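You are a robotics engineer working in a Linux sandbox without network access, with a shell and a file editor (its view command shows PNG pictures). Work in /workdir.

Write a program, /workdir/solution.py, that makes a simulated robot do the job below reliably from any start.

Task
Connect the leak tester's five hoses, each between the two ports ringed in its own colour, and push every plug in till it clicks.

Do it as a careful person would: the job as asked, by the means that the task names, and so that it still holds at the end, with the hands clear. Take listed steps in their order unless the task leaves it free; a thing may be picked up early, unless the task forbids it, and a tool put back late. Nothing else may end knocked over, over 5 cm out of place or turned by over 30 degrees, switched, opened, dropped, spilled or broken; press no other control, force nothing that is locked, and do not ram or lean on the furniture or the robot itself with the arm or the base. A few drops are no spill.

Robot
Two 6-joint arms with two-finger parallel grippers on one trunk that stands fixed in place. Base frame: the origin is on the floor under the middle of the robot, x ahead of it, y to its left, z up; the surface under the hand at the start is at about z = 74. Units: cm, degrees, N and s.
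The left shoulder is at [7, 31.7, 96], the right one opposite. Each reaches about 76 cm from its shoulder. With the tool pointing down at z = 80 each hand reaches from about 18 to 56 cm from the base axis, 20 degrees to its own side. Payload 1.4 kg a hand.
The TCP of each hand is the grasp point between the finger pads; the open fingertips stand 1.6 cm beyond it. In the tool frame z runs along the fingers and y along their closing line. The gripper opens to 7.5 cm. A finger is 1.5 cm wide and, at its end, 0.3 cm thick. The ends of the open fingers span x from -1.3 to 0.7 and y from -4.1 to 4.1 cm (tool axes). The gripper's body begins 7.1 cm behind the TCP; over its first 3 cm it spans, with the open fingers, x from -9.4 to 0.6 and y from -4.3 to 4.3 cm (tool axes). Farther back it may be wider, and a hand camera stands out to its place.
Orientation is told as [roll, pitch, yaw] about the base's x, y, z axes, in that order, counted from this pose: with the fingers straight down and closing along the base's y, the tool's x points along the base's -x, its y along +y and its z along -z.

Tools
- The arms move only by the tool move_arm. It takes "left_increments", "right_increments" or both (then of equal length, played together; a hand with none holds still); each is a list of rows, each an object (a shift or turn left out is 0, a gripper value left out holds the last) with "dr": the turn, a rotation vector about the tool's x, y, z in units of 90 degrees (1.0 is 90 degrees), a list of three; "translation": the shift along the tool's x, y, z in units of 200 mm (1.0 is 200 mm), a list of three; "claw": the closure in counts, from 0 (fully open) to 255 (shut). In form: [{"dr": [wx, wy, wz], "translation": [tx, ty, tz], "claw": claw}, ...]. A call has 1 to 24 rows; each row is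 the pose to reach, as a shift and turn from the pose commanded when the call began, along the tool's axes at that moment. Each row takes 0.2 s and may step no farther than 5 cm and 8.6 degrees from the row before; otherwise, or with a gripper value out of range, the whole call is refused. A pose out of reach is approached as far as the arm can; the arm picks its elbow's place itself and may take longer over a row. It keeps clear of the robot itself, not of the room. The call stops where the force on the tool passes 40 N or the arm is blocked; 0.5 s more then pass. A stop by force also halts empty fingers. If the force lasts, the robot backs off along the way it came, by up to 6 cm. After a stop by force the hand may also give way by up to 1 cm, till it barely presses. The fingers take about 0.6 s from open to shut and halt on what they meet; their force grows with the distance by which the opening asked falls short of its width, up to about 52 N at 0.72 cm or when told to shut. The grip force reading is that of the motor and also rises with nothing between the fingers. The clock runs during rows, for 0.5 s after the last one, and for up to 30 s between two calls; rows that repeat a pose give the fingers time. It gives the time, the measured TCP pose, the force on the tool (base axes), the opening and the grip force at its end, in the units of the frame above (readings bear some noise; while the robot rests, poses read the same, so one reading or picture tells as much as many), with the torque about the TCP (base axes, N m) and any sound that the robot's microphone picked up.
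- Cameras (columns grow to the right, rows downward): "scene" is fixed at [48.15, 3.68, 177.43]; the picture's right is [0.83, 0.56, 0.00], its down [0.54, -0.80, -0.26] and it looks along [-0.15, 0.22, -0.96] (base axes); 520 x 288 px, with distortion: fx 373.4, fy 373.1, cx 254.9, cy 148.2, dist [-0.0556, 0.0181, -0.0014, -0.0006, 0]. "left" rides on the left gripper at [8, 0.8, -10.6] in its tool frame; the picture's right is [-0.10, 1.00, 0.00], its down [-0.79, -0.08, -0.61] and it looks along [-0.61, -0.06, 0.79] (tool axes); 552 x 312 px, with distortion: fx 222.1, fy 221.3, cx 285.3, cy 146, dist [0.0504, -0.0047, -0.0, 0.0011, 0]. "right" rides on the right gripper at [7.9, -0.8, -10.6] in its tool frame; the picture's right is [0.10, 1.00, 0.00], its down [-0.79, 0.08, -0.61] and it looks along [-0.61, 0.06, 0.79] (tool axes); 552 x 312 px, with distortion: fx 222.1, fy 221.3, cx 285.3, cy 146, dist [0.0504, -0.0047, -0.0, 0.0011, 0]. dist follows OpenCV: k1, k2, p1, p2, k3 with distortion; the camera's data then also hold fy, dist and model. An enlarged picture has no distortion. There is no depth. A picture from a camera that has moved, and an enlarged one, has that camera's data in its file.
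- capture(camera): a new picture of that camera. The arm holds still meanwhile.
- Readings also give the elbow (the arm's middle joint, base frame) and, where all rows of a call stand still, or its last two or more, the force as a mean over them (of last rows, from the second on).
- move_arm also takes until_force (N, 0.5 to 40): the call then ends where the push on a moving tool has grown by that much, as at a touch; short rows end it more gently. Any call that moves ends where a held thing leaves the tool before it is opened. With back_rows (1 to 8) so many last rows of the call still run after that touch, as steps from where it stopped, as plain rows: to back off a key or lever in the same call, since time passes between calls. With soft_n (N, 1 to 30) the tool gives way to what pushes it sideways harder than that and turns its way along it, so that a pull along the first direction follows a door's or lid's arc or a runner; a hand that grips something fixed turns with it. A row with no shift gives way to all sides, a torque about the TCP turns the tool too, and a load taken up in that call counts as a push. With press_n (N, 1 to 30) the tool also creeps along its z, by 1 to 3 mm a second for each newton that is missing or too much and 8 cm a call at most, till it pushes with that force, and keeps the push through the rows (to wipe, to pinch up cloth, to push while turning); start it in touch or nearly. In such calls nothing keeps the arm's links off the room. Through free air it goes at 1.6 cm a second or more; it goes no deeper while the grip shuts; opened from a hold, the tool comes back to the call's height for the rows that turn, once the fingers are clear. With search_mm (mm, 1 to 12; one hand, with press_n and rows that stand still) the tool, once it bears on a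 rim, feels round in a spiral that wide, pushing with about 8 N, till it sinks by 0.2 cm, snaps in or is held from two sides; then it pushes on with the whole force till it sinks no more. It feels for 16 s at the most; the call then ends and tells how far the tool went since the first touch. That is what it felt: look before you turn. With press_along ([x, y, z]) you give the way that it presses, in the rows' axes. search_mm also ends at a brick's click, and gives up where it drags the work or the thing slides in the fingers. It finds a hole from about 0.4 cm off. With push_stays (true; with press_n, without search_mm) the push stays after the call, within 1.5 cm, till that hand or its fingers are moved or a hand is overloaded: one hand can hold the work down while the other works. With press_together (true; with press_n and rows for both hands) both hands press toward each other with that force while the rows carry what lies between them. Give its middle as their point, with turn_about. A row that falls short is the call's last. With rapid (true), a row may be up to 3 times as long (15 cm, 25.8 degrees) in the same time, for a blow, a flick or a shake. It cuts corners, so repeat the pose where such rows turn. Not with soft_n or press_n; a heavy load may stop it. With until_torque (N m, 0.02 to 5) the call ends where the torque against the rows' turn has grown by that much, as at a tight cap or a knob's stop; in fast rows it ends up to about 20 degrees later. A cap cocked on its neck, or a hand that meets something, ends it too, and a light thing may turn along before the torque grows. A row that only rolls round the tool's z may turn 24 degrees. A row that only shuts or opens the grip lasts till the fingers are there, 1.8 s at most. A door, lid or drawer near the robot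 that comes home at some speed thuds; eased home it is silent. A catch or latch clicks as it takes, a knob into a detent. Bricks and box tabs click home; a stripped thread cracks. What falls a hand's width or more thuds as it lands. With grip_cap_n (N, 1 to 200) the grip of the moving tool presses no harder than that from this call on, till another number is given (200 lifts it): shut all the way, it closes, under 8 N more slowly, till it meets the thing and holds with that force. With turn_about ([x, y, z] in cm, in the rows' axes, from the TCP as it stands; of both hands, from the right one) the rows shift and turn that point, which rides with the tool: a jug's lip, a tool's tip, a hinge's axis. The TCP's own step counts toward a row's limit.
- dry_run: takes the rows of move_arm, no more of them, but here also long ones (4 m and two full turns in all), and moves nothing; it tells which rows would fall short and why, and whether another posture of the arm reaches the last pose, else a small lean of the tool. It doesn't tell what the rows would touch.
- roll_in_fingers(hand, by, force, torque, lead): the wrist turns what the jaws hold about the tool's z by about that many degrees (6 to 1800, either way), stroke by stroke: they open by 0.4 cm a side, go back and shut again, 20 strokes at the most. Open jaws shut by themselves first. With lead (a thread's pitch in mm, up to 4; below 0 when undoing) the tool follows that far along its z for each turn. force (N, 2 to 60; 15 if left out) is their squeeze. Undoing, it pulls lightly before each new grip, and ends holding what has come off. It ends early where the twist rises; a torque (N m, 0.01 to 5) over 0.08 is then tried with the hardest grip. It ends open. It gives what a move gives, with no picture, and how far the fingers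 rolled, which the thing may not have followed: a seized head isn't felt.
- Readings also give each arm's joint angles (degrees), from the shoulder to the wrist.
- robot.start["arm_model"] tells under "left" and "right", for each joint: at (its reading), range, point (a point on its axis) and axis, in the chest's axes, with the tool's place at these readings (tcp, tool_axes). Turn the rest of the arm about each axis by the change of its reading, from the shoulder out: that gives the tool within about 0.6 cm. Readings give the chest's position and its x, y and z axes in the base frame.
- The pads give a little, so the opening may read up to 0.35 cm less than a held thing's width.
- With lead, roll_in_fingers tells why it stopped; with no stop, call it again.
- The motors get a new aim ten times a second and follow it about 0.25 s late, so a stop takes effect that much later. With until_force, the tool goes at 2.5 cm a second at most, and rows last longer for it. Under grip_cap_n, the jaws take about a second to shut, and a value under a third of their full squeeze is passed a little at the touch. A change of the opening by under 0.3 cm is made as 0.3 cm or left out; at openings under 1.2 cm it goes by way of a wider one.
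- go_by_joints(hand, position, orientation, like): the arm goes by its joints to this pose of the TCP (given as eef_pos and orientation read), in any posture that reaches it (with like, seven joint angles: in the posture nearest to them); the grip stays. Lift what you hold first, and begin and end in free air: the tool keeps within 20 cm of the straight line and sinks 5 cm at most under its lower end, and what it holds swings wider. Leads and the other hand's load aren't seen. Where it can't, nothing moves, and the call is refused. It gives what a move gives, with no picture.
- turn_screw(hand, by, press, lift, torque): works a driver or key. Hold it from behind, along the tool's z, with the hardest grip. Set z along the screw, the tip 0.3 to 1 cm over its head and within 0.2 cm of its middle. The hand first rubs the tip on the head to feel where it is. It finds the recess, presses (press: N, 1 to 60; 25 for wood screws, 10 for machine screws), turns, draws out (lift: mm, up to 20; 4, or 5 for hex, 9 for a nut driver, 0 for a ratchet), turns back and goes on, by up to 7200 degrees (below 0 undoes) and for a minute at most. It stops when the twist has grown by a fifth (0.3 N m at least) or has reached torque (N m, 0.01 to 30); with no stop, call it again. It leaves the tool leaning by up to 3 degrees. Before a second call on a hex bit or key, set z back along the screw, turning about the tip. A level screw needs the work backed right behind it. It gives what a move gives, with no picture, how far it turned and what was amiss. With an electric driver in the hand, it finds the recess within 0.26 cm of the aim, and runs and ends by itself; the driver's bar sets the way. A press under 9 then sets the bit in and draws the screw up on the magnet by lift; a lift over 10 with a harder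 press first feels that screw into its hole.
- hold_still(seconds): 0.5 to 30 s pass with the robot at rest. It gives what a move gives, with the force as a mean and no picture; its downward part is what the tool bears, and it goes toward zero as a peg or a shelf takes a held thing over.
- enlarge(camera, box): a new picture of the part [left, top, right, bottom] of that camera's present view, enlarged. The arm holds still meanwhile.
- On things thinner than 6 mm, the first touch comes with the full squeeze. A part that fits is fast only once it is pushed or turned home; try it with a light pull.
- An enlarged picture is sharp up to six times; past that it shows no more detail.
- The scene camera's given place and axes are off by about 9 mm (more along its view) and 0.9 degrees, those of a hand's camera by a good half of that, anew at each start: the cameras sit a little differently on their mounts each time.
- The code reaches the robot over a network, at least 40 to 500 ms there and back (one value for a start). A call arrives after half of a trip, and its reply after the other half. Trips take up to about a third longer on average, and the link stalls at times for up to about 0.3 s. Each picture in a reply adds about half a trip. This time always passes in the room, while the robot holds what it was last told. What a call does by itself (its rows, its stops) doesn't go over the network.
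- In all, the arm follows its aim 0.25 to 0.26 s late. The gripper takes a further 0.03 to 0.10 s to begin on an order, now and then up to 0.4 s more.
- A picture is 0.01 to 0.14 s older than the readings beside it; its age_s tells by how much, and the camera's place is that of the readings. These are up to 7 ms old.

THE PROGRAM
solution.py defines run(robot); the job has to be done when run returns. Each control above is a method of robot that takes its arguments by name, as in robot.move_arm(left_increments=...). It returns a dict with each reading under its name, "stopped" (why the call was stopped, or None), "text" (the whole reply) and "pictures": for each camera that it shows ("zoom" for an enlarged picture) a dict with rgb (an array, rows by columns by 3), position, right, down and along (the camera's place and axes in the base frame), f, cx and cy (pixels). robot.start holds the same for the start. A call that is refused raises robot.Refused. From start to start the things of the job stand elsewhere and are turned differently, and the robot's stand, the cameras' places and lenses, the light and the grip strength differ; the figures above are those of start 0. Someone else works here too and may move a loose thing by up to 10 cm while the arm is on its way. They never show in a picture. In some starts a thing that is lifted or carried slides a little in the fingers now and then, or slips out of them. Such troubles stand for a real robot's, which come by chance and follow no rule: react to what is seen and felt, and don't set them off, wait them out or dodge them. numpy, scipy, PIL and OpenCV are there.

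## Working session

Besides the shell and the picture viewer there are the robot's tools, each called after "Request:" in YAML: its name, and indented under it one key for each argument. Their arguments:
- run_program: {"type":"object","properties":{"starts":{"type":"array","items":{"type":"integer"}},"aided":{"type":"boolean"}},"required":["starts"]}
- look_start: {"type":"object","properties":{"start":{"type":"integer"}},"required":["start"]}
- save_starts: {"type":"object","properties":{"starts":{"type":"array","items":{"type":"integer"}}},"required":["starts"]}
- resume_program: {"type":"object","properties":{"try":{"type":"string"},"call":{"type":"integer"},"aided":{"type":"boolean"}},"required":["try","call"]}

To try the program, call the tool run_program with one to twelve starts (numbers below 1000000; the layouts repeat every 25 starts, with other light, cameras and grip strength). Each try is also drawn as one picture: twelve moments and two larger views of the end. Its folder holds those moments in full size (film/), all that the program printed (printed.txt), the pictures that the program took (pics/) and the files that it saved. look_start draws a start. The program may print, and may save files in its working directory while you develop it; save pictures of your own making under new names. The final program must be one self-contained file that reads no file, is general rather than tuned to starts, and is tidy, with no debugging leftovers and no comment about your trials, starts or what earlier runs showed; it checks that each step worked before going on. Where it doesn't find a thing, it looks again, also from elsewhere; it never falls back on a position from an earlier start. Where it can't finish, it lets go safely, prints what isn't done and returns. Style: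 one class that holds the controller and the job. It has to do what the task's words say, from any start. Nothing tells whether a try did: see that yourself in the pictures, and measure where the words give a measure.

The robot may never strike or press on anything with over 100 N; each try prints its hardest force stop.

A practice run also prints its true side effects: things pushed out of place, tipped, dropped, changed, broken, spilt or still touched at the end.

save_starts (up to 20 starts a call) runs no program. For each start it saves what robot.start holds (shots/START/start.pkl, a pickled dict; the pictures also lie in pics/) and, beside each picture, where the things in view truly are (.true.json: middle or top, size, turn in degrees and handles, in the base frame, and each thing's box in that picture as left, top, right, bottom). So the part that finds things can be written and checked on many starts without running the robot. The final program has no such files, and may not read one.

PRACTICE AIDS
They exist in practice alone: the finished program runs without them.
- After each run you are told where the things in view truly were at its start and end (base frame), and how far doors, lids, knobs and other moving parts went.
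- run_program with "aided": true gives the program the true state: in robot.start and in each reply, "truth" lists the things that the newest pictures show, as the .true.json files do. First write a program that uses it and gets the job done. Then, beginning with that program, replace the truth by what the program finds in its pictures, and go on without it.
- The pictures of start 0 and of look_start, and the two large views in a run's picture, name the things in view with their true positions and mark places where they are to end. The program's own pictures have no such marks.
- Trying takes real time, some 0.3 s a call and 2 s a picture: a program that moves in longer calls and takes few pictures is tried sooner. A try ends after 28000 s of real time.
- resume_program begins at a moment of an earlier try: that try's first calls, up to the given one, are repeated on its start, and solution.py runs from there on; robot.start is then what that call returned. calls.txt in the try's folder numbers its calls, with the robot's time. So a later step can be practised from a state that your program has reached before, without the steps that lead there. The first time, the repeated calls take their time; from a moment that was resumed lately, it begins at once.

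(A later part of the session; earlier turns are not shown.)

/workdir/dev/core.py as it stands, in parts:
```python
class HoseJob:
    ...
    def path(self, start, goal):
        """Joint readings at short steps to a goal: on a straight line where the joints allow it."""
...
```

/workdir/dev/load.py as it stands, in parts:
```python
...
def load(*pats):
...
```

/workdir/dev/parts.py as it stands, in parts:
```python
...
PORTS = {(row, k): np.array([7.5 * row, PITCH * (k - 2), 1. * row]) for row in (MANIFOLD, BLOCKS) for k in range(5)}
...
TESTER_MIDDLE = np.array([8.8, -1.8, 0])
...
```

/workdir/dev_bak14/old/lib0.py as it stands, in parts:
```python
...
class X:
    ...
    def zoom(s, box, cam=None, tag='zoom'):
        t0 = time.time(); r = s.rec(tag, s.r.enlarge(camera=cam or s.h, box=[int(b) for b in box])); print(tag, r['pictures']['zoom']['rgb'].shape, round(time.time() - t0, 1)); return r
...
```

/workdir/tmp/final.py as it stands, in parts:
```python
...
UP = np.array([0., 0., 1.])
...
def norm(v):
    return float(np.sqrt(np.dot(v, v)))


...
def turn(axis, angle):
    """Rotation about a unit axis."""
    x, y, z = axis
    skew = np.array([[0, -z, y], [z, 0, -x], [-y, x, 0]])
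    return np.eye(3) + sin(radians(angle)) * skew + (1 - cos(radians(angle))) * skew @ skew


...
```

Request:
run_program:
  starts: [1000,1001,1002,1003,1004,1005,1006,1007,1008,1009,1010,1011]

```text
start 1000: the program ran to its end; ended at 954 s after 633 calls; force stops 0; side effects: none; picture: runs/043_start1000/film.png
truly, at the start (base frame, cm): blue hose middle [53.2, 45.0, 74.5]; blue plug middle [54.7, 61.2, 74.7], turned -11.0 degrees; blue plug middle [53.2, 28.7, 74.7], turned -177.0 degrees; red hose middle [38.8, 46.3, 74.4]; red plug middle [35.3, 62.2, 74.7], turned 34.0 degrees; red plug middle [42.2, 30.4, 74.7], turned -169.0 degrees; white hose middle [54.0, 53.3, 74.4]; white plug middle [50.6, 69.3, 74.7], turned -170.0 degrees; white plug middle [58.1, 37.5, 74.7], turned 13.0 degrees; green hose middle [39.0, 8.9, 74.4]; green plug middle [45.1, 24.1, 74.7], turned -21.0 degrees; green plug middle [33.0, -6.2, 74.7], turned -18.0 degrees; yellow hose middle [60.9, 25.2, 74.4]; yellow plug middle [65.1, 41.0, 74.7], turned -15.0 degrees; yellow plug middle [56.7, 9.4, 74.7], turned 165.0 degrees; leak tester middle [26.7, 34.2, 76.9], turned -91.0 degrees
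truly, at the end (base frame, cm): blue hose middle [22.6, 23.9, 84.6]; blue plug middle [22.1, 29.6, 79.7], turned -86.0 degrees; blue plug middle [29.8, 22.9, 80.7], turned 149.0 degrees; red hose middle [27.0, 48.3, 88.5]; red plug middle [21.4, 50.6, 79.7], turned -88.0 degrees; red plug middle [29.1, 43.9, 80.7], turned -167.0 degrees; white hose middle [26.9, 29.3, 86.4]; white plug middle [22.3, 22.6, 79.7], turned 161.0 degrees; white plug middle [29.3, 36.9, 80.7], turned -169.0 degrees; green hose middle [23.5, 44.5, 85.4]; green plug middle [28.8, 50.8, 80.7], turned -11.0 degrees; green plug middle [21.8, 36.6, 79.7], turned -42.0 degrees; yellow hose middle [27.3, 37.0, 87.8]; yellow plug middle [21.6, 43.6, 79.7], turned -158.0 degrees; yellow plug middle [29.6, 29.8, 80.7], turned -172.0 degrees; hand nut middle [30.8, -24.2, 90.9], turned -90.0 degrees
All ten plugs have clicked home.

start 1001: the program ran to its end; ended at 932 s after 586 calls; force stops 0; side effects: none; picture: runs/043_start1001/film.png
truly, at the start (base frame, cm): blue hose middle [52.9, 56.0, 74.4]; blue plug middle [52.9, 72.3, 74.7], turned 1.0 degrees; blue plug middle [52.9, 39.7, 74.7], turned 179.0 degrees; red hose middle [50.3, 45.6, 74.4]; red plug middle [47.6, 61.7, 74.7], turned 9.0 degrees; red plug middle [52.9, 29.5, 74.7], turned -170.0 degrees; white hose middle [62.8, 55.8, 74.4]; white plug middle [61.7, 72.1, 74.7], turned 4.0 degrees; white plug middle [63.8, 39.6, 74.7], turned 180.0 degrees; green hose middle [52.6, 6.8, 74.4]; green plug middle [57.5, 22.3, 74.7], turned -17.0 degrees; green plug middle [47.8, -8.8, 74.7], turned 159.0 degrees; yellow hose middle [68.2, 21.5, 74.4]; yellow plug middle [72.0, 37.4, 74.7], turned -14.0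 degrees; yellow plug middle [64.3, 5.7, 74.7], turned 166.0 degrees; leak tester middle [36.1, 31.9, 76.8], turned -94.0 degrees
truly, at the end (base frame, cm): blue hose middle [25.3, 21.3, 85.4]; blue plug middle [24.9, 26.8, 79.7], turned -65.0 degrees; blue plug middle [32.7, 20.3, 80.7], turned 127.0 degrees; red hose middle [28.7, 45.1, 88.9]; red plug middle [23.6, 47.8, 79.7], turned -85.0 degrees; red plug middle [31.5, 41.3, 80.7], turned -164.0 degrees; white hose middle [29.7, 27.4, 88.0]; white plug middle [25.3, 19.9, 79.7], turned 119.0 degrees; white plug middle [31.9, 34.3, 80.7], turned -166.0 degrees; green hose middle [26.5, 41.5, 85.2]; green plug middle [31.1, 48.3, 80.7], turned -9.0 degrees; green plug middle [24.4, 33.8, 79.7], turned -62.0 degrees; yellow hose middle [29.8, 33.9, 86.2]; yellow plug middle [32.4, 27.2, 80.8], turned -27.0 degrees; yellow plug middle [24.0, 40.8, 79.8], turned 72.0 degrees; leak tester middle [33.5, 32.6, 76.8], turned -86.0 degrees
Setback: the green plug was missed
Setback: the blue plug was missed
Setback: the arm stopped: stopped in row 1 (left hand): the held thing left the tool; the commanded pose is now the measured one
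All ten plugs have clicked home.

start 1002: the program ran to its end; ended at 1047 s after 585 calls; force stops 0; side effects: none; picture: runs/043_start1002/film.png
truly, at the start (base frame, cm): blue hose middle [51.1, 45.2, 74.4]; blue plug middle [51.8, 61.5, 74.7], turned 178.0 degrees; blue plug middle [50.6, 28.9, 74.7], turned -1.0 degrees; red hose middle [67.5, 36.1, 74.7]; red plug middle [69.6, 52.3, 74.7], turned -13.0 degrees; red plug middle [66.6, 19.8, 74.7], turned -179.0 degrees; white hose middle [67.7, 47.8, 74.4]; white plug middle [61.8, 63.1, 74.7], turned 19.0 degrees; white plug middle [73.5, 32.6, 74.7], turned -159.0 degrees; green hose middle [57.2, 23.4, 74.4]; green plug middle [54.6, 39.5, 74.7], turned 4.0 degrees; green plug middle [61.8, 7.8, 74.7], turned -159.0 degrees; yellow hose middle [61.9, 14.9, 74.4]; yellow plug middle [56.8, 30.4, 74.7], turned -162.0 degrees; hand nut middle [40.8, -29.2, 90.9], turned -90.0 degrees; end collar middle [40.8, -29.2, 88.9], turned -90.0 degrees
truly, at the end (base frame, cm): blue hose middle [26.6, 23.1, 84.7]; blue plug middle [26.2, 28.5, 79.8], turned -134.0 degrees; blue plug middle [33.7, 21.5, 80.7], turned -167.0 degrees; red hose middle [31.5, 47.0, 88.6]; red plug middle [26.2, 49.6, 79.7], turned -113.0 degrees; red plug middle [33.7, 42.5, 80.7], turned -168.0 degrees; white hose middle [31.5, 28.1, 88.0]; white plug middle [33.7, 35.5, 80.7], turned -13.0 degrees; white plug middle [26.2, 21.5, 79.7], turned -4.0 degrees; green hose middle [27.5, 43.3, 85.2]; green plug middle [33.7, 49.6, 80.7], turned 9.0 degrees; green plug middle [26.2, 35.5, 79.7], turned -66.0 degrees; yellow hose middle [28.5, 36.0, 87.9]; yellow plug middle [33.7, 28.5, 80.7], turned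 -7.0 degrees; yellow plug middle [26.2, 42.6, 79.8], turned 35.0 degrees; hand nut middle [40.8, -29.2, 90.9], turned -90.0 degrees
Setback: the white plug is out of reach
All ten plugs have clicked home.

start 1003: the program ran to its end; ended at 801 s after 458 calls; force stops 0; side effects: none; picture: runs/043_start1003/film.png
truly, at the start (base frame, cm): blue hose middle [50.0, 53.8, 74.4]; blue plug middle [50.0, 70.1, 74.7], turned 1.0 degrees; blue plug middle [50.0, 37.5, 74.7], turned 179.0 degrees; red hose middle [58.1, 47.7, 74.6]; red plug middle [51.7, 62.7, 74.7], turned 18.0 degrees; red plug middle [66.5, 33.8, 74.7], turned -142.0 degrees; white hose middle [60.5, 50.3, 74.4]; white plug middle [61.3, 66.6, 74.7], turned -178.0 degrees; white plug middle [58.3, 34.2, 74.7], turned -11.0 degrees; green hose middle [50.8, 11.8, 74.4]; green plug middle [51.7, 28.1, 74.7], turned -3.0 degrees; green plug middle [49.9, -4.4, 74.7], turned 173.0 degrees; yellow hose middle [54.7, 14.0, 74.4]; yellow plug middle [55.4, 30.3, 74.7], turned -2.0 degrees; yellow plug middle [53.9, -2.3, 74.7], turned 177.0 degrees; worn segment middle [29.8, -12.2, 75.4], turned -55.0 degrees
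truly, at the end (base frame, cm): blue hose middle [24.1, 25.8, 85.0]; blue plug middle [24.3, 31.3, 79.7], turned -120.0 degrees; blue plug middle [31.0, 23.5, 80.7], turned -175.0 degrees; red hose middle [30.3, 49.1, 89.0]; red plug middle [26.6, 52.2, 79.7], turned 172.0 degrees; red plug middle [33.3, 44.4, 80.7], turned -109.0 degrees; white hose middle [29.6, 30.6, 87.8]; white plug middle [23.5, 24.4, 79.7], turned 131.0 degrees; white plug middle [32.5, 37.5, 80.7], turned -176.0 degrees; green hose middle [27.1, 45.8, 85.5]; green plug middle [34.1, 51.4, 80.7], turned -19.0 degrees; green plug middle [25.0, 38.2, 79.7], turned -50.0 degrees; yellow hose middle [29.9, 38.0, 86.3]; yellow plug middle [31.7, 30.4, 80.7], turned -15.0 degrees; yellow plug middle [25.8, 45.2, 79.7], turned 38.0 degrees; hand nut middle [35.8, -24.2, 90.9], turned -90.0 degrees
All ten plugs have clicked home.

start 1004: the program ran to its end; ended at 980 s after 555 calls; force stops 0; side effects: none; picture: runs/043_start1004/film.png
truly, at the start (base frame, cm): blue hose middle [47.4, 54.6, 74.4]; blue plug middle [45.6, 70.8, 74.7], turned 7.0 degrees; blue plug middle [49.2, 38.4, 74.7], turned -174.0 degrees; red hose middle [64.7, 41.0, 74.4]; red plug middle [64.7, 57.2, 74.7], turned -6.0 degrees; red plug middle [68.9, 25.6, 74.7], turned -153.0 degrees; white hose middle [62.3, 52.0, 74.6]; white plug middle [60.0, 68.1, 74.7], turned -173.0 degrees; white plug middle [65.6, 36.0, 74.7], turned 0.0 degrees; green hose middle [61.4, 22.3, 74.4]; green plug middle [60.7, 38.6, 74.7], turned -178.0 degrees; green plug middle [62.5, 6.0, 74.7], turned 3.0 degrees; yellow hose middle [58.0, 13.1, 74.4]; yellow plug middle [57.3, 29.4, 74.7], turned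 3.0 degrees; yellow plug middle [58.6, -3.2, 74.7], turned -178.0 degrees; hand nut middle [35.8, -24.2, 90.9], turned -90.0 degrees
truly, at the end (base frame, cm): blue hose middle [24.6, 22.0, 84.9]; blue plug middle [24.1, 27.7, 79.7], turned -112.0 degrees; blue plug middle [31.8, 20.8, 80.7], turned 171.0 degrees; red hose middle [29.7, 47.2, 87.8]; red plug middle [23.7, 48.7, 79.7], turned 20.0 degrees; red plug middle [31.4, 41.8, 80.7], turned -168.0 degrees; white hose middle [29.8, 27.6, 87.6]; white plug middle [24.3, 20.7, 79.7], turned 147.0 degrees; white plug middle [31.5, 34.8, 80.7], turned -169.0 degrees; green hose middle [24.9, 42.3, 85.4]; green plug middle [31.2, 48.8, 80.7], turned -12.0 degrees; green plug middle [24.0, 34.6, 79.7], turned -42.0 degrees; yellow hose middle [28.9, 35.6, 86.7]; yellow plug middle [31.7, 27.8, 80.7], turned 8.0 degrees; yellow plug middle [23.8, 41.7, 79.7], turned 51.0 degrees; hand nut middle [35.8, -24.2, 90.9], turned -90.0 degrees
Setback: the arm stopped: stopped in row 1 (left hand): the held thing left the tool; the commanded pose is now the measured one
Setback: the arm stopped: stopped in row 7 (left hand): the held thing left the tool; the commanded pose is now the measured one
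Setback: the tip of the red plug passed over the chamber
All ten plugs have clicked home.

start 1005: the program ran to its end; ended at 1095 s after 572 calls; force stops 0; side effects: none; picture: runs/043_start1005/film.png
truly, at the start (base frame, cm): blue hose middle [45.0, 48.8, 74.4]; blue plug middle [45.0, 65.1, 74.7], turned 0.0 degrees; blue plug middle [45.0, 32.5, 74.7], turned 180.0 degrees; red hose middle [55.6, 43.1, 74.4]; red plug middle [54.6, 59.3, 74.7], turned -2.0 degrees; red plug middle [58.9, 27.2, 74.7], turned -172.0 degrees; white hose middle [54.0, 39.8, 74.7]; white plug middle [58.6, 55.5, 74.7], turned -19.0 degrees; white plug middle [49.3, 24.2, 74.7], turned 165.0 degrees; green hose middle [45.5, 7.0, 74.4]; green plug middle [45.3, 23.3, 74.7], turned 1.0 degrees; green plug middle [45.7, -9.3, 74.7], turned 177.0 degrees; yellow hose middle [57.3, 17.3, 74.4]; yellow plug middle [61.8, 33.0, 74.7], turned 166.0 degrees; yellow plug middle [52.9, 1.6, 74.7], turned -16.0 degrees; leak tester middle [28.2, 36.2, 76.8], turned -85.0 degrees
truly, at the end (base frame, cm): blue hose middle [27.3, 29.0, 88.9]; blue plug middle [22.7, 31.8, 79.7], turned -116.0 degrees; blue plug middle [30.1, 24.7, 80.7], turned -159.0 degrees; red hose middle [27.8, 49.9, 88.7]; red plug middle [22.9, 52.8, 79.7], turned -113.0 degrees; red plug middle [30.3, 45.7, 80.7], turned 168.0 degrees; white hose middle [28.1, 31.8, 87.0]; white plug middle [22.6, 24.8, 79.8], turned -138.0 degrees; white plug middle [30.2, 38.8, 80.9], turned 92.0 degrees; green hose middle [24.7, 46.6, 87.5]; green plug middle [30.4, 52.8, 80.7], turned -13.0 degrees; green plug middle [22.7, 38.8, 79.7], turned -47.0 degrees; yellow hose middle [28.4, 39.1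, 87.6]; yellow plug middle [30.2, 31.7, 80.7], turned -10.0 degrees; yellow plug middle [22.9, 45.8, 79.7], turned 43.0 degrees; hand nut middle [30.8, -29.2, 90.9], turned -90.0 degrees
Setback: the arm stopped: stopped in row 6 (left hand): the held thing left the tool; the commanded pose is now the measured one
All ten plugs have clicked home.

start 1006: the program ran to its end; ended at 866 s after 560 calls; force stops 0; side effects: none; picture: runs/043_start1006/film.png
truly, at the start (base frame, cm): blue hose middle [48.8, 54.0, 74.4]; blue plug middle [47.6, 70.2, 74.7], turned 4.0 degrees; blue plug middle [49.9, 37.7, 74.7], turned -177.0 degrees; red hose middle [61.2, 43.5, 74.7]; red plug middle [52.7, 57.4, 74.7], turned 25.0 degrees; red plug middle [71.5, 30.9, 74.7], turned -134.0 degrees; white hose middle [45.3, 47.6, 74.4]; white plug middle [44.3, 63.9, 74.7], turned 4.0 degrees; white plug middle [46.2, 31.3, 74.7], turned 179.0 degrees; green hose middle [45.4, 7.0, 74.4]; green plug middle [46.2, 23.3, 74.7], turned -2.0 degrees; green plug middle [44.6, -9.3, 74.7], turned 173.0 degrees; yellow hose middle [64.7, 28.8, 74.4]; yellow plug middle [67.4, 44.8, 74.7], turned 165.0 degrees; yellow plug middle [64.8, 12.6, 74.7], turned 5.0 degrees; worn segment middle [29.8, -12.2, 75.4], turned -55.0 degrees
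truly, at the end (base frame, cm): blue hose middle [22.2, 28.8, 84.7]; blue plug middle [21.9, 34.4, 79.7], turned -104.0 degrees; blue plug middle [29.2, 27.3, 80.7], turned 166.0 degrees; red hose middle [28.0, 51.6, 88.4]; red plug middle [29.7, 48.2, 80.7], turned -102.0 degrees; red plug middle [22.4, 55.4, 79.7], turned 130.0 degrees; white hose middle [26.7, 33.8, 86.4]; white plug middle [21.7, 27.4, 79.7], turned 158.0 degrees; white plug middle [29.6, 41.3, 80.7], turned 174.0 degrees; green hose middle [27.7, 48.3, 86.2]; green plug middle [29.9, 55.3, 80.7], turned 7.0 degrees; green plug middle [22.1, 41.4, 79.7], turned -38.0 degrees; yellow hose middle [27.4, 41.3, 87.7]; yellow plug middle [29.4, 34.2, 80.7], turned 175.0 degrees; yellow plug middle [22.2, 48.4, 79.7], turned -160.0 degrees; leak tester middle [31.0, 39.4, 76.8], turned -91.0 degrees
All ten plugs have clicked home.

start 1007: the program ran to its end; ended at 787 s after 470 calls; force stops 0; side effects: none; picture: runs/043_start1007/film.png
truly, at the start (base frame, cm): blue hose middle [58.9, 42.7, 74.4]; blue plug middle [58.8, 59.0, 74.7], turned 1.0 degrees; blue plug middle [58.9, 26.4, 74.7], turned 179.0 degrees; red hose middle [52.3, 51.0, 74.4]; red plug middle [51.3, 67.3, 74.7], turned 4.0 degrees; red plug middle [53.1, 34.7, 74.7], turned -177.0 degrees; white hose middle [64.5, 43.9, 74.4]; white plug middle [63.0, 60.1, 74.7], turned 6.0 degrees; white plug middle [65.9, 27.6, 74.7], turned -179.0 degrees; green hose middle [50.3, 7.0, 74.4]; green plug middle [49.4, 23.3, 74.7], turned 3.0 degrees; green plug middle [51.1, -9.3, 74.7], turned 179.0 degrees; yellow hose middle [56.4, 10.1, 74.4]; yellow plug middle [53.5, 26.2, 74.7], turned 10.0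 degrees; yellow plug middle [59.2, -5.9, 74.7], turned -170.0 degrees; leak tester middle [34.4, 35.2, 76.8], turned -87.0 degrees
truly, at the end (base frame, cm): blue hose middle [26.3, 24.2, 84.7]; blue plug middle [25.7, 29.6, 79.7], turned -113.0 degrees; blue plug middle [33.4, 22.9, 80.7], turned -166.0 degrees; red hose middle [29.8, 48.1, 88.7]; red plug middle [24.7, 50.5, 79.7], turned -110.0 degrees; red plug middle [32.4, 43.9, 80.7], turned 180.0 degrees; white hose middle [30.7, 29.5, 88.0]; white plug middle [25.9, 22.6, 79.7], turned 164.0 degrees; white plug middle [32.8, 36.9, 80.7], turned -167.0 degrees; green hose middle [29.8, 42.9, 87.4]; green plug middle [32.1, 50.9, 80.7], turned 11.0 degrees; green plug middle [25.4, 36.5, 79.7], turned -44.0 degrees; yellow hose middle [29.2, 36.4, 88.4]; yellow plug middle [33.1, 29.9, 80.7], turned -46.0 degrees; yellow plug middle [25.0, 43.5, 79.8], turned 49.0 degrees; hand nut middle [35.8, -29.2, 90.9], turned -90.0 degrees
All ten plugs have clicked home.

start 1008: the program ran to its end; ended at 992 s after 579 calls; force stops 0; side effects: none; picture: runs/043_start1008/film.png
truly, at the start (base frame, cm): blue hose middle [60.0, -6.2, 74.4]; blue plug middle [60.0, 10.1, 74.7], turned 0.0 degrees; blue plug middle [60.0, -22.5, 74.7], turned 180.0 degrees; red hose middle [63.4, -7.4, 74.4]; red plug middle [63.4, 8.9, 74.7], turned 0.0 degrees; red plug middle [63.4, -23.7, 74.7], turned 180.0 degrees; white hose middle [72.3, -24.1, 74.8]; white plug middle [77.4, -8.8, 74.7], turned -12.0 degrees; white plug middle [64.3, -38.2, 74.7], turned 146.0 degrees; green hose middle [54.4, -46.8, 74.4]; green plug middle [57.4, -30.8, 74.7], turned -11.0 degrees; green plug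 middle [51.2, -62.8, 74.7], turned 169.0 degrees; yellow hose middle [73.5, -37.5, 74.4]; yellow plug middle [72.6, -21.3, 74.7], turned 7.0 degrees; yellow plug middle [72.3, -53.7, 74.7], turned 171.0 degrees; leak tester middle [42.6, -28.1, 76.9], turned -90.0 degrees
truly, at the end (base frame, cm): blue hose middle [33.7, -35.6, 88.8]; blue plug middle [29.0, -32.7, 79.7], turned -142.0 degrees; blue plug middle [35.9, -40.2, 80.7], turned -150.0 degrees; red hose middle [35.1, -14.8, 88.8]; red plug middle [30.3, -11.8, 79.7], turned -141.0 degrees; red plug middle [37.4, -19.3, 80.7], turned -173.0 degrees; white hose middle [34.9, -32.4, 85.5]; white plug middle [28.5, -39.7, 79.7], turned 87.0 degrees; white plug middle [36.9, -26.2, 80.7], turned -105.0 degrees; green hose middle [34.5, -19.9, 86.3]; green plug middle [37.8, -12.2, 80.7], turned -16.0 degrees; green plug middle [29.3, -25.8, 79.7], turned -49.0 degrees; yellow hose middle [34.6, -25.7, 87.8]; yellow plug middle [36.4, -33.2, 80.7], turned -13.0 degrees; yellow plug middle [29.9, -18.8, 79.7], turned 21.0 degrees; plunger middle [50.8, 47.3, 80.7], turned -90.0 degrees
Setback: the yellow hose was missed
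Setback: the arm stopped: stopped in row 6 (right hand): the held thing left the tool; the commanded pose is now the measured one
Setback: the green plug has moved
Setback: the yellow hose was missed
All ten plugs have clicked home.

start 1009: the program ran to its end; ended at 842 s after 526 calls; force stops 0; side effects: none; picture: runs/043_start1009/film.png
truly, at the start (base frame, cm): blue hose middle [54.3, 55.4, 74.4]; blue plug middle [54.3, 71.7, 74.7], turned 0.0 degrees; blue plug middle [54.2, 39.1, 74.7], turned 179.0 degrees; red hose middle [59.4, 39.5, 75.2]; red plug middle [50.6, 52.6, 75.8], turned 71.0 degrees; red plug middle [63.9, 24.1, 74.8], turned -152.0 degrees; white hose middle [63.6, 53.8, 74.7]; white plug middle [64.9, 70.0, 74.7], turned -6.0 degrees; white plug middle [61.5, 37.6, 74.7], turned 174.0 degrees; green hose middle [54.4, 15.9, 74.4]; green plug middle [55.7, 32.2, 74.7], turned -4.0 degrees; green plug middle [53.2, -0.3, 74.7], turned 171.0 degrees; yellow hose middle [58.9, 13.3, 74.4]; yellow plug middle [60.4, 29.5, 74.7], turned -5.0 degrees; yellow plug middle [57.3, -3.0, 74.7], turned 174.0 degrees; worn segment middle [34.8, -12.2, 75.4], turned -55.0 degrees
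truly, at the end (base frame, cm): blue hose middle [29.7, 33.9, 88.8]; blue plug middle [24.7, 36.3, 79.7], turned -108.0 degrees; blue plug middle [32.7, 29.9, 80.7], turned -168.0 degrees; red hose middle [28.8, 55.6, 88.0]; red plug middle [31.0, 50.8, 80.7], turned 39.0 degrees; red plug middle [23.0, 57.2, 79.7], turned -19.0 degrees; white hose middle [26.0, 37.1, 85.2]; white plug middle [25.2, 29.3, 79.7], turned 142.0 degrees; white plug middle [31.6, 43.9, 80.7], turned -166.0 degrees; green hose middle [25.8, 51.3, 85.1]; green plug middle [30.4, 57.8, 80.7], turned -8.0 degrees; green plug middle [24.1, 43.3, 79.7], turned -45.0 degrees; yellow hose middle [29.0, 44.1, 88.0]; yellow plug middle [32.1, 36.9, 80.7], turned -6.0 degrees; yellow plug middle [23.5, 50.2, 79.7], turned 25.0 degrees; leak tester middle [33.2, 42.2, 76.8], turned -85.0 degrees
Setback: the arm stopped: stopped in row 5 (left hand): the held thing left the tool; the commanded pose is now the measured one
All ten plugs have clicked home.

start 1010: the program ran to its end; ended at 914 s after 598 calls; force stops 0; side effects: none; picture: runs/043_start1010/film.png
truly, at the start (base frame, cm): blue hose middle [44.1, 55.1, 74.4]; blue plug middle [45.1, 71.3, 74.7], turned -3.0 degrees; blue plug middle [43.0, 38.8, 74.7], turned 176.0 degrees; red hose middle [48.5, 52.7, 74.4]; red plug middle [48.4, 69.0, 74.7], turned 0.0 degrees; red plug middle [48.3, 36.4, 74.7], turned 178.0 degrees; white hose middle [57.4, 47.8, 74.4]; white plug middle [53.1, 63.6, 74.7], turned 16.0 degrees; white plug middle [61.7, 32.1, 74.7], turned -169.0 degrees; green hose middle [53.8, 18.2, 74.4]; green plug middle [54.8, 34.5, 74.7], turned 179.0 degrees; green plug middle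 [52.8, 2.0, 74.7], turned -1.0 degrees; yellow hose middle [55.9, 18.0, 74.6]; yellow plug middle [48.7, 32.4, 74.7], turned 35.0 degrees; yellow plug middle [58.5, 2.2, 74.7], turned -177.0 degrees; leak tester middle [27.6, 38.2, 76.8], turned -87.0 degrees
truly, at the end (base frame, cm): blue hose middle [24.0, 26.9, 84.8]; blue plug middle [23.5, 32.5, 79.7], turned -132.0 degrees; blue plug middle [31.3, 25.8, 80.7], turned -132.0 degrees; red hose middle [28.1, 51.0, 88.5]; red plug middle [22.5, 53.4, 79.7], turned -112.0 degrees; red plug middle [30.3, 46.8, 80.7], turned 171.0 degrees; white hose middle [28.1, 32.3, 85.7]; white plug middle [23.8, 25.4, 79.7], turned 164.0 degrees; white plug middle [30.7, 39.8, 80.7], turned 171.0 degrees; green hose middle [24.4, 47.4, 87.2]; green plug middle [30.0, 53.8, 80.7], turned -10.0 degrees; green plug middle [23.2, 39.5, 79.7], turned -64.0 degrees; yellow hose middle [26.4, 40.4, 88.3]; yellow plug middle [30.9, 32.8, 80.7], turned 16.0 degrees; yellow plug middle [22.8, 46.4, 79.9], turned 52.0 degrees; leak tester middle [32.2, 38.1, 76.8], turned -87.0 degrees
Setback: something keeps the hand off the yellow plug
Setback: something keeps the hand off the yellow plug
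All ten plugs have clicked home.

start 1011: the program ran to its end; ended at 993 s after 627 calls; force stops 0; side effects: none; picture: runs/043_start1011/film.png
truly, at the start (base frame, cm): blue hose middle [60.0, -6.2, 74.4]; blue plug middle [60.0, -22.5, 74.7], turned 180.0 degrees; red hose middle [63.4, -5.3, 74.4]; red plug middle [63.7, -21.6, 74.7], turned -179.0 degrees; white hose middle [71.8, -9.6, 74.4]; white plug middle [71.8, -25.9, 74.7], turned 176.0 degrees; green hose middle [56.3, -45.3, 74.4]; green plug middle [60.8, -29.7, 74.7], turned -15.0 degrees; green plug middle [51.8, -61.0, 74.7], turned 164.0 degrees; yellow hose middle [60.7, -53.3, 74.4]; yellow plug middle [65.3, -37.6, 74.7], turned -16.0 degrees; yellow plug middle [56.0, -68.9, 74.7], turned 163.0 degrees; plunger middle [50.8, 37.3, 80.7], turned -50.0 degrees; plunger middle [50.8, 42.3, 80.7], turned -70.0 degrees; plunger middle [50.8, 32.3, 80.7], turned -30.0 degrees; leak tester middle [43.4, -28.6, 76.9], turned -83.0 degrees
truly, at the end (base frame, cm): blue hose middle [35.4, -38.1, 88.8]; blue plug middle [30.3, -34.8, 79.7], turned -124.0 degrees; blue plug middle [37.8, -41.8, 80.7], turned -169.0 degrees; red hose middle [33.0, -17.9, 88.8]; red plug middle [37.7, -20.8, 80.7], turned -170.0 degrees; white hose middle [36.7, -34.7, 86.8]; white plug middle [30.4, -41.8, 79.7], turned 133.0 degrees; white plug middle [37.7, -27.8, 80.7], turned -135.0 degrees; green hose middle [31.7, -20.1, 84.6]; green plug middle [37.7, -13.7, 80.7], turned 2.0 degrees; green plug middle [30.2, -27.8, 79.7], turned -66.0 degrees; yellow hose middle [35.3, -27.1, 86.7]; yellow plug middle [37.8, -34.8, 80.8], turned -6.0 degrees; yellow plug middle [30.2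, -20.8, 79.8], turned 24.0 degrees; leak tester middle [39.2, -29.6, 76.8], turned -90.0 degrees; plunger middle [50.8, 47.3, 80.7], turned -90.0 degrees
Setback: the blue plug was missed
All ten plugs have clicked home.
```

```bash
cd /workdir; ls runs/043_start1005 runs/043_start1005/film; head -5 runs/043_start1005/calls.txt | cut -c1-250; grep -c snap runs/043_start10*/calls.txt; grep -c "pop" runs/043_start10*/calls.txt; python3 - <<'E'
import cv2,glob
print(cv2.imread('/workdir/runs/043_start1005/film.png').shape)
for f in sorted(glob.glob('/workdir/runs/043_start1005/film/*')): print(f,cv2.imread(f).shape if f.endswith('png') else '')
E
```

```text
runs/043_start1005:
calls.txt
film
film.png
pics
printed.txt
solution.py

runs/043_start1005/film:
00_0s.png
01_40s.png
02_80s.png
03_120s.png
04_179s.png
05_251s.png
06_360s.png
07_500s.png
08_692s.png
09_810s.png
10_954s.png
11_1095s.png
1 0.9 s go_by_joints
2 3.8 s move_arm
3 4.9 s go_by_joints
4 9.4 s move_arm
5 10.5 s go_by_joints
runs/043_start1000/calls.txt:0
runs/043_start1001/calls.txt:0
runs/043_start1002/calls.txt:0
runs/043_start1003/calls.txt:0
runs/043_start1004/calls.txt:0
runs/043_start1005/calls.txt:0
runs/043_start1006/calls.txt:0
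runs/043_start1007/calls.txt:0
runs/043_start1008/calls.txt:0
runs/043_start1009/calls.txt:0
runs/043_start1010/calls.txt:0
runs/043_start1011/calls.txt:0
runs/043_start1000/calls.txt:0
runs/043_start1001/calls.txt:0
runs/043_start1002/calls.txt:0
runs/043_start1003/calls.txt:0
runs/043_start1004/calls.txt:0
runs/043_start1005/calls.txt:0
runs/043_start1006/calls.txt:0
runs/043_start1007/calls.txt:0
runs/043_start1008/calls.txt:0
runs/043_start1009/calls.txt:0
runs/043_start1010/calls.txt:0
runs/043_start1011/calls.txt:0
(1000, 1280, 3)
/workdir/runs/043_start1005/film/00_0s.png (400, 640, 3)
/workdir/runs/043_start1005/film/01_40s.png (400, 640, 3)
/workdir/runs/043_start1005/film/02_80s.png (400, 640, 3)
/workdir/runs/043_start1005/film/03_120s.png (400, 640, 3)
/workdir/runs/043_start1005/film/04_179s.png (400, 640, 3)
/workdir/runs/043_start1005/film/05_251s.png (400, 640, 3)
/workdir/runs/043_start1005/film/06_360s.png (400, 640, 3)
/workdir/runs/043_start1005/film/07_500s.png (400, 640, 3)
/workdir/runs/043_start1005/film/08_692s.png (400, 640, 3)
/workdir/runs/043_start1005/film/09_810s.png (400, 640, 3)
/workdir/runs/043_start1005/film/10_954s.png (400, 640, 3)
/workdir/runs/043_start1005/film/11_1095s.png (400, 640, 3)
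```

View /workdir/runs/043_start1005/film.png

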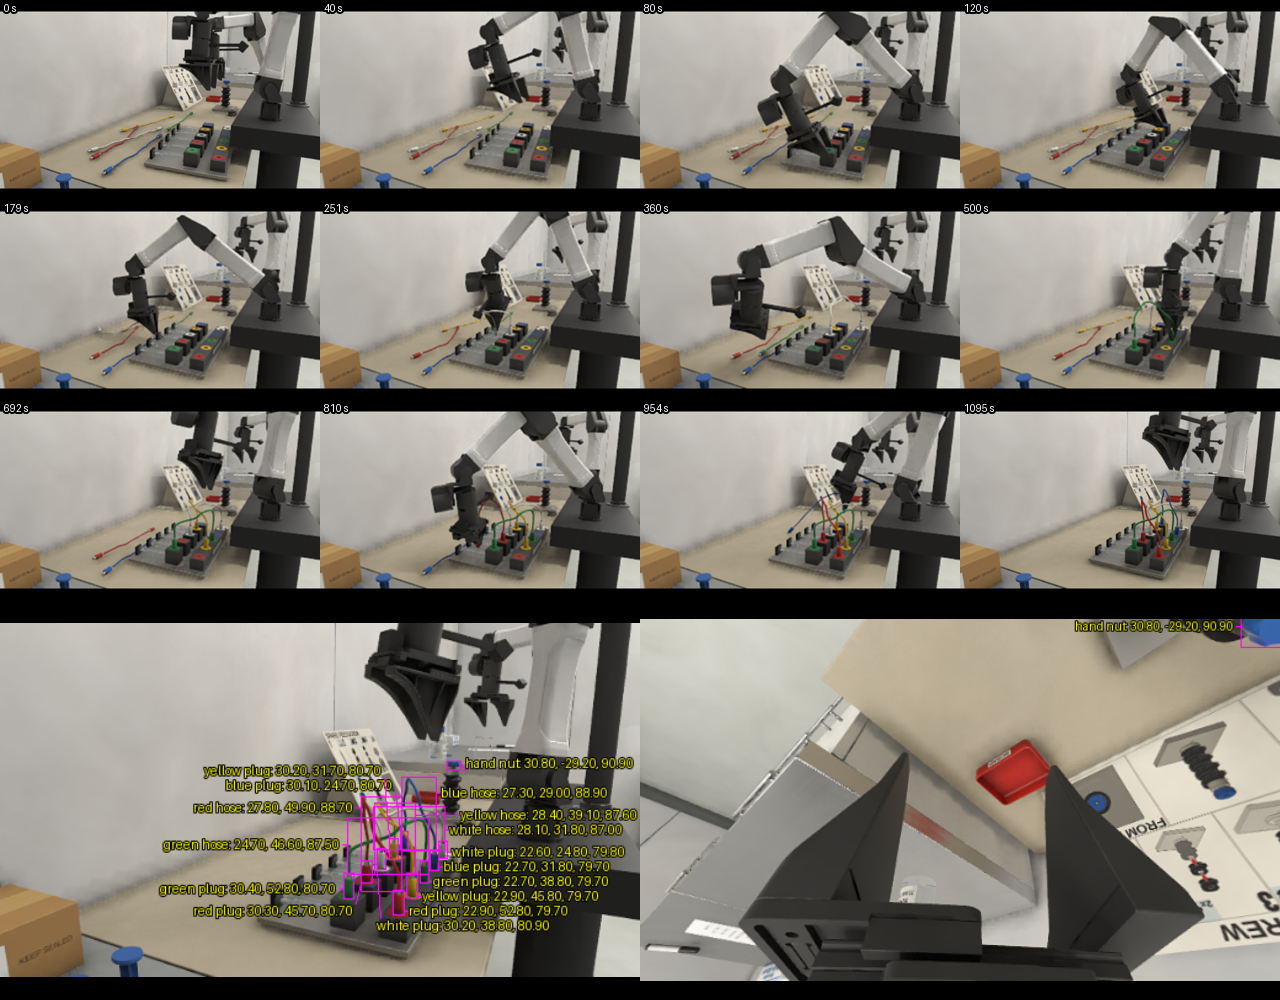

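```bash
cd /workdir; cat > tmp/t54.py <<'E'
exec(open('/workdir/dev/load.py').read())
import collections
H=collections.Counter()
for d in sorted(glob.glob('/workdir/runs/03[6-8]_start*')+glob.glob('/workdir/runs/04[02]_start*')):
    if not os.path.exists(d+'/data.pkl'): continue
    f=open(d+'/data.pkl','rb'); tr=collections.defaultdict(list)
    while True:
        try: v=SimpleNamespace(**pickle.load(f))
        except EOFError: break
        if not v.tester: continue
        for key in v.seated:
            P=v.tester[0]+turn(UP,v.tester[1])@PORTS[key]
            for x in v.truth:
                if x['name'].endswith('plug') and norm((np.array(x['centre'])-P)[:2])<2 and abs(x['centre'][2]-79.7-key[0])<1.5:
                    tr[key].append((v.n,round(x['centre'][2]-79.7-key[0],2)))
    pops=[int(l.split()[1]) for l in open(d+'/log.txt') if 'heard: pop' in l]
    for key,t in tr.items():
        H[round(t[-1][1],1)]+=1
        if max(z for _,z in t)>.14:
            s=[t[0]]+[b for a,b in zip(t,t[1:]) if abs(a[1]-b[1])>.04]
            print(d[-12:],key,s[:9],'last',t[-1],'pops',pops)
print(sorted(H.items()))
E
python3 tmp/t54.py
```

```text
/037_start59 (1, 1) [(315, 0.0), (559, 0.2)] last (626, 0.2) pops []
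/037_start64 (0, 2) [(142, 0.0), (697, 1.0), (855, 0.0), (877, 1.0), (903, 0.0), (931, 1.0), (963, 0.0)] last (982, 0.0) pops [456]
/037_start64 (0, 1) [(250, 0.0), (697, 1.0), (855, 0.0), (877, 1.0), (903, 0.0), (931, 1.0), (963, 0.0)] last (982, 0.0) pops [456]
/037_start64 (0, 3) [(361, 0.0), (697, 1.0), (855, 0.0), (877, 1.0), (903, 0.0), (931, 1.0), (963, 0.0)] last (982, 0.0) pops [456]
/037_start64 (1, 3) [(407, 0.0), (455, 0.2)] last (455, 0.2) pops [456]
/037_start68 (0, 0) [(285, 0.2), (310, 0.0)] last (350, 0.0) pops [268, 358, 373, 651, 943]
/038_start84 (1, 1) [(419, 0.0), (632, 0.2)] last (680, 0.2) pops []
/038_start86 (1, 3) [(698, 0.2), (1186, 0.1), (1205, 0.2)] last (1351, 0.2) pops [1260, 1335]
040_start128 (1, 1) [(183, 0.0), (414, 0.1), (439, 0.2), (558, 0.1)] last (564, 0.1) pops []
[(0.0, 381), (0.1, 27), (0.2, 4)]
```

```bash
cd /workdir; python3 - <<'E'
import cv2,glob,numpy as np
ims=[]
for s in range(1000,1012):
    f=sorted(glob.glob(f'/workdir/runs/043_start{s}/pics/*zoom.png'),key=lambda f:int(f.split('/')[-1].split('_')[0]))
    im=cv2.imread(f[-4]); im=cv2.resize(im,(480,271),interpolation=cv2.INTER_AREA); cv2.putText(im,str(s),(3,20),0,.7,(255,0,255),2); ims.append(im)
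cv2.imwrite('/workdir/tmp/a.png',np.vstack([np.hstack(ims[i:i+3]) for i in range(0,12,3)]))
E
```

```text
(no output)
```

View /workdir/tmp/a.png

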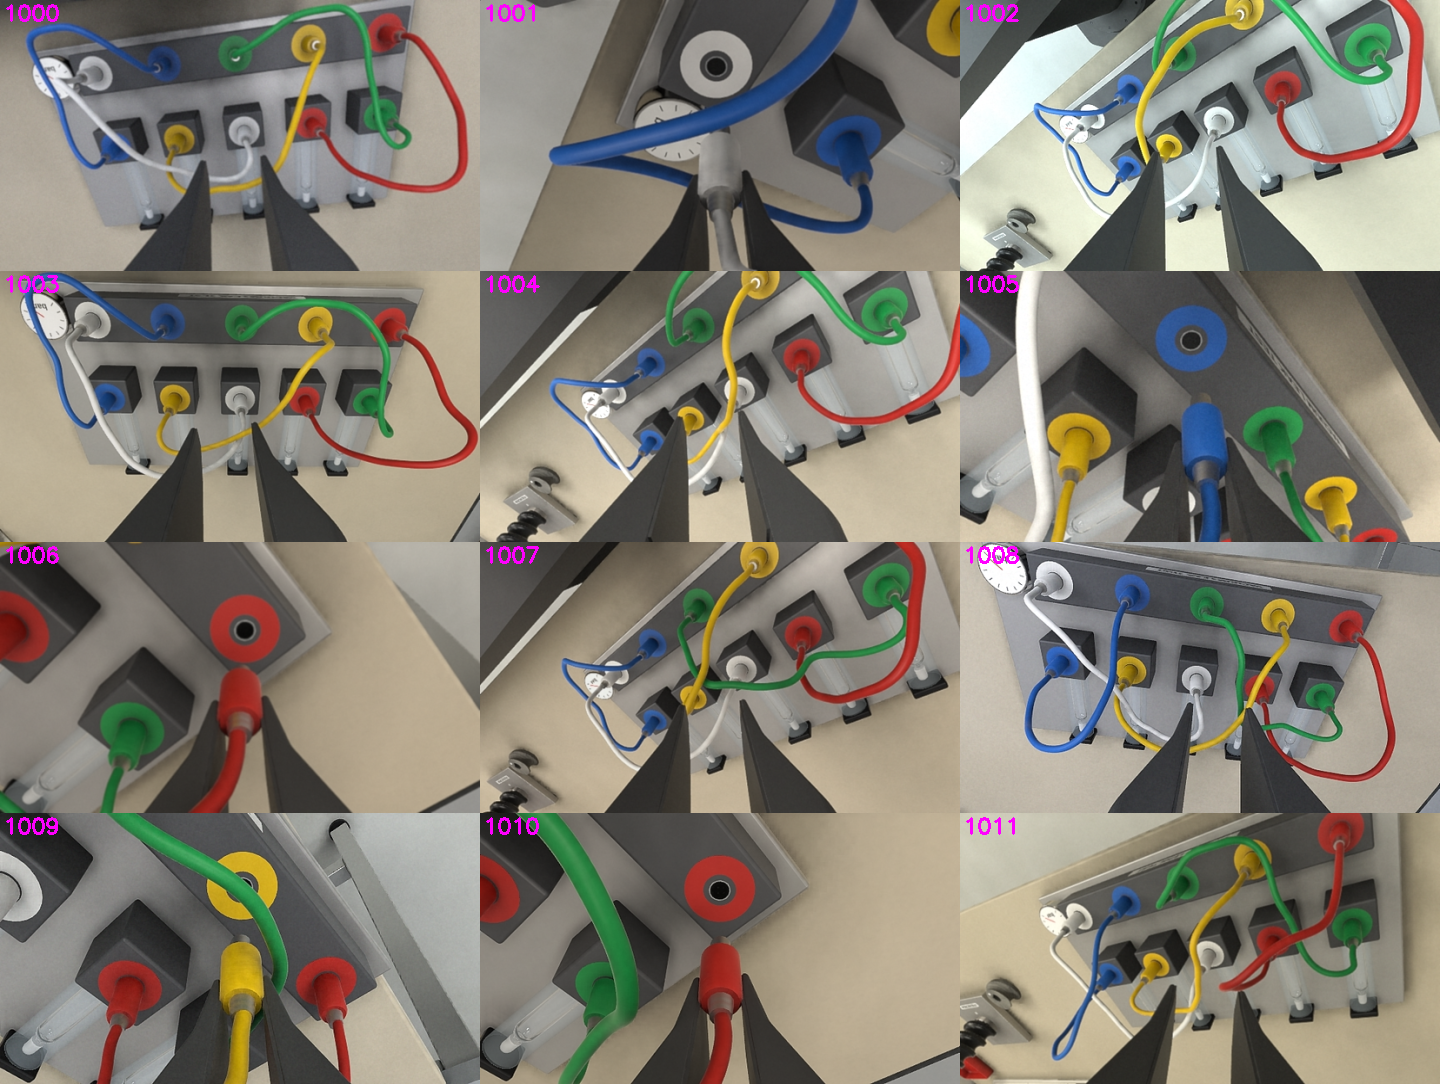

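```bash
cd /workdir; python3 - <<'E'
import cv2,glob,numpy as np
ims=[]
for s in (1001,1005,1006,1009,1010):
    f=sorted(glob.glob(f'/workdir/runs/043_start{s}/pics/*zoom.png'),key=lambda f:int(f.split('/')[-1].split('_')[0]))
    im=cv2.imread(f[-2]); im=cv2.resize(im,(480,271),interpolation=cv2.INTER_AREA); cv2.putText(im,str(s),(3,20),0,.7,(255,0,255),2); ims.append(im)
ims.append(ims[0]*0)
cv2.imwrite('/workdir/tmp/a.png',np.vstack([np.hstack(ims[i:i+3]) for i in range(0,6,3)]))
E
cat > tmp/t55.py <<'E'
exec(open('/workdir/dev/load.py').read())
for d in sorted(glob.glob('/workdir/runs/038_start*')+glob.glob('/workdir/runs/04[02]_start*')):
    if not os.path.exists(d+'/data.pkl'): continue
    f=open(d+'/data.pkl','rb'); T=[]
    while True:
        try: v=SimpleNamespace(**pickle.load(f))
        except EOFError: break
        for x in v.truth:
            if x['name']=='leak tester': T.append((v.n,len(v.seated),np.array(x['centre'])[:2],(v.tester[0]+turn(UP,v.tester[1])@TESTER_MIDDLE)[:2]))
    if not T: continue
    k=next((t for t in T if t[1]),T[-1])
    if norm(T[-1][2]-T[0][2])>3: print(d[-12:],int(d.split('start')[-1])%25,'after room %.2f (believed %.2f) end %.2f'%(norm(k[2]-T[0][2]),norm(k[3]-T[0][3]),norm(T[-1][2]-T[0][2])),(T[-1][2]-T[0][2]).round(1))
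E
python3 tmp/t55.py
```

```text
038_start120 20 after room 3.80 (believed 3.91) end 3.80 [-3.8 -0.1]
/038_start75 0 after room 4.26 (believed 4.32) end 4.26 [4.2 0.7]
/038_start83 8 after room 4.10 (believed 4.12) end 4.10 [-4.1  0. ]
/038_start85 10 after room 4.80 (believed 4.86) end 4.80 [4.8 0. ]
/038_start86 11 after room 4.75 (believed 4.59) end 4.06 [-2.5 -3.2]
/038_start89 14 after room 4.10 (believed 4.12) end 4.10 [-4.1 -0.1]
/038_start92 17 after room 4.33 (believed 4.22) end 4.33 [4.3 0.5]
/038_start93 18 after room 4.20 (believed 4.35) end 4.20 [-4.2  0.2]
/038_start97 22 after room 4.04 (believed 3.97) end 4.04 [4.  0.6]
040_start136 11 after room 4.36 (believed 4.39) end 4.36 [-4.3 -0.7]
040_start139 14 after room 4.50 (believed 4.50) end 4.50 [-4.5  0. ]
040_start144 19 after room 4.33 (believed 4.47) end 4.33 [ 4.3 -0.5]
040_start145 20 after room 3.90 (believed 3.93) end 3.90 [-3.9 -0.1]
042_start150 0 after room 4.34 (believed 4.37) end 4.34 [4.2 1.1]
042_start158 8 after room 4.20 (believed 4.19) end 4.20 [-4.2 -0.1]
042_start159 9 after room 3.61 (believed 3.53) end 3.74 [-3.6  1. ]
042_start160 10 after room 4.64 (believed 4.55) end 4.64 [ 4.6 -0.6]
042_start161 11 after room 4.37 (believed 4.46) end 4.37 [-4.3 -0.8]
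042_start168 18 after room 4.11 (believed 4.20) end 4.11 [-4.1  0.3]
042_start170 20 after room 4.00 (believed 4.07) end 4.00 [-4.  -0.1]
042_start172 22 after room 4.20 (believed 4.19) end 4.20 [4.2 0.2]
042_start174 24 after room 4.50 (believed 4.37) end 4.50 [4.5 0.2]
```

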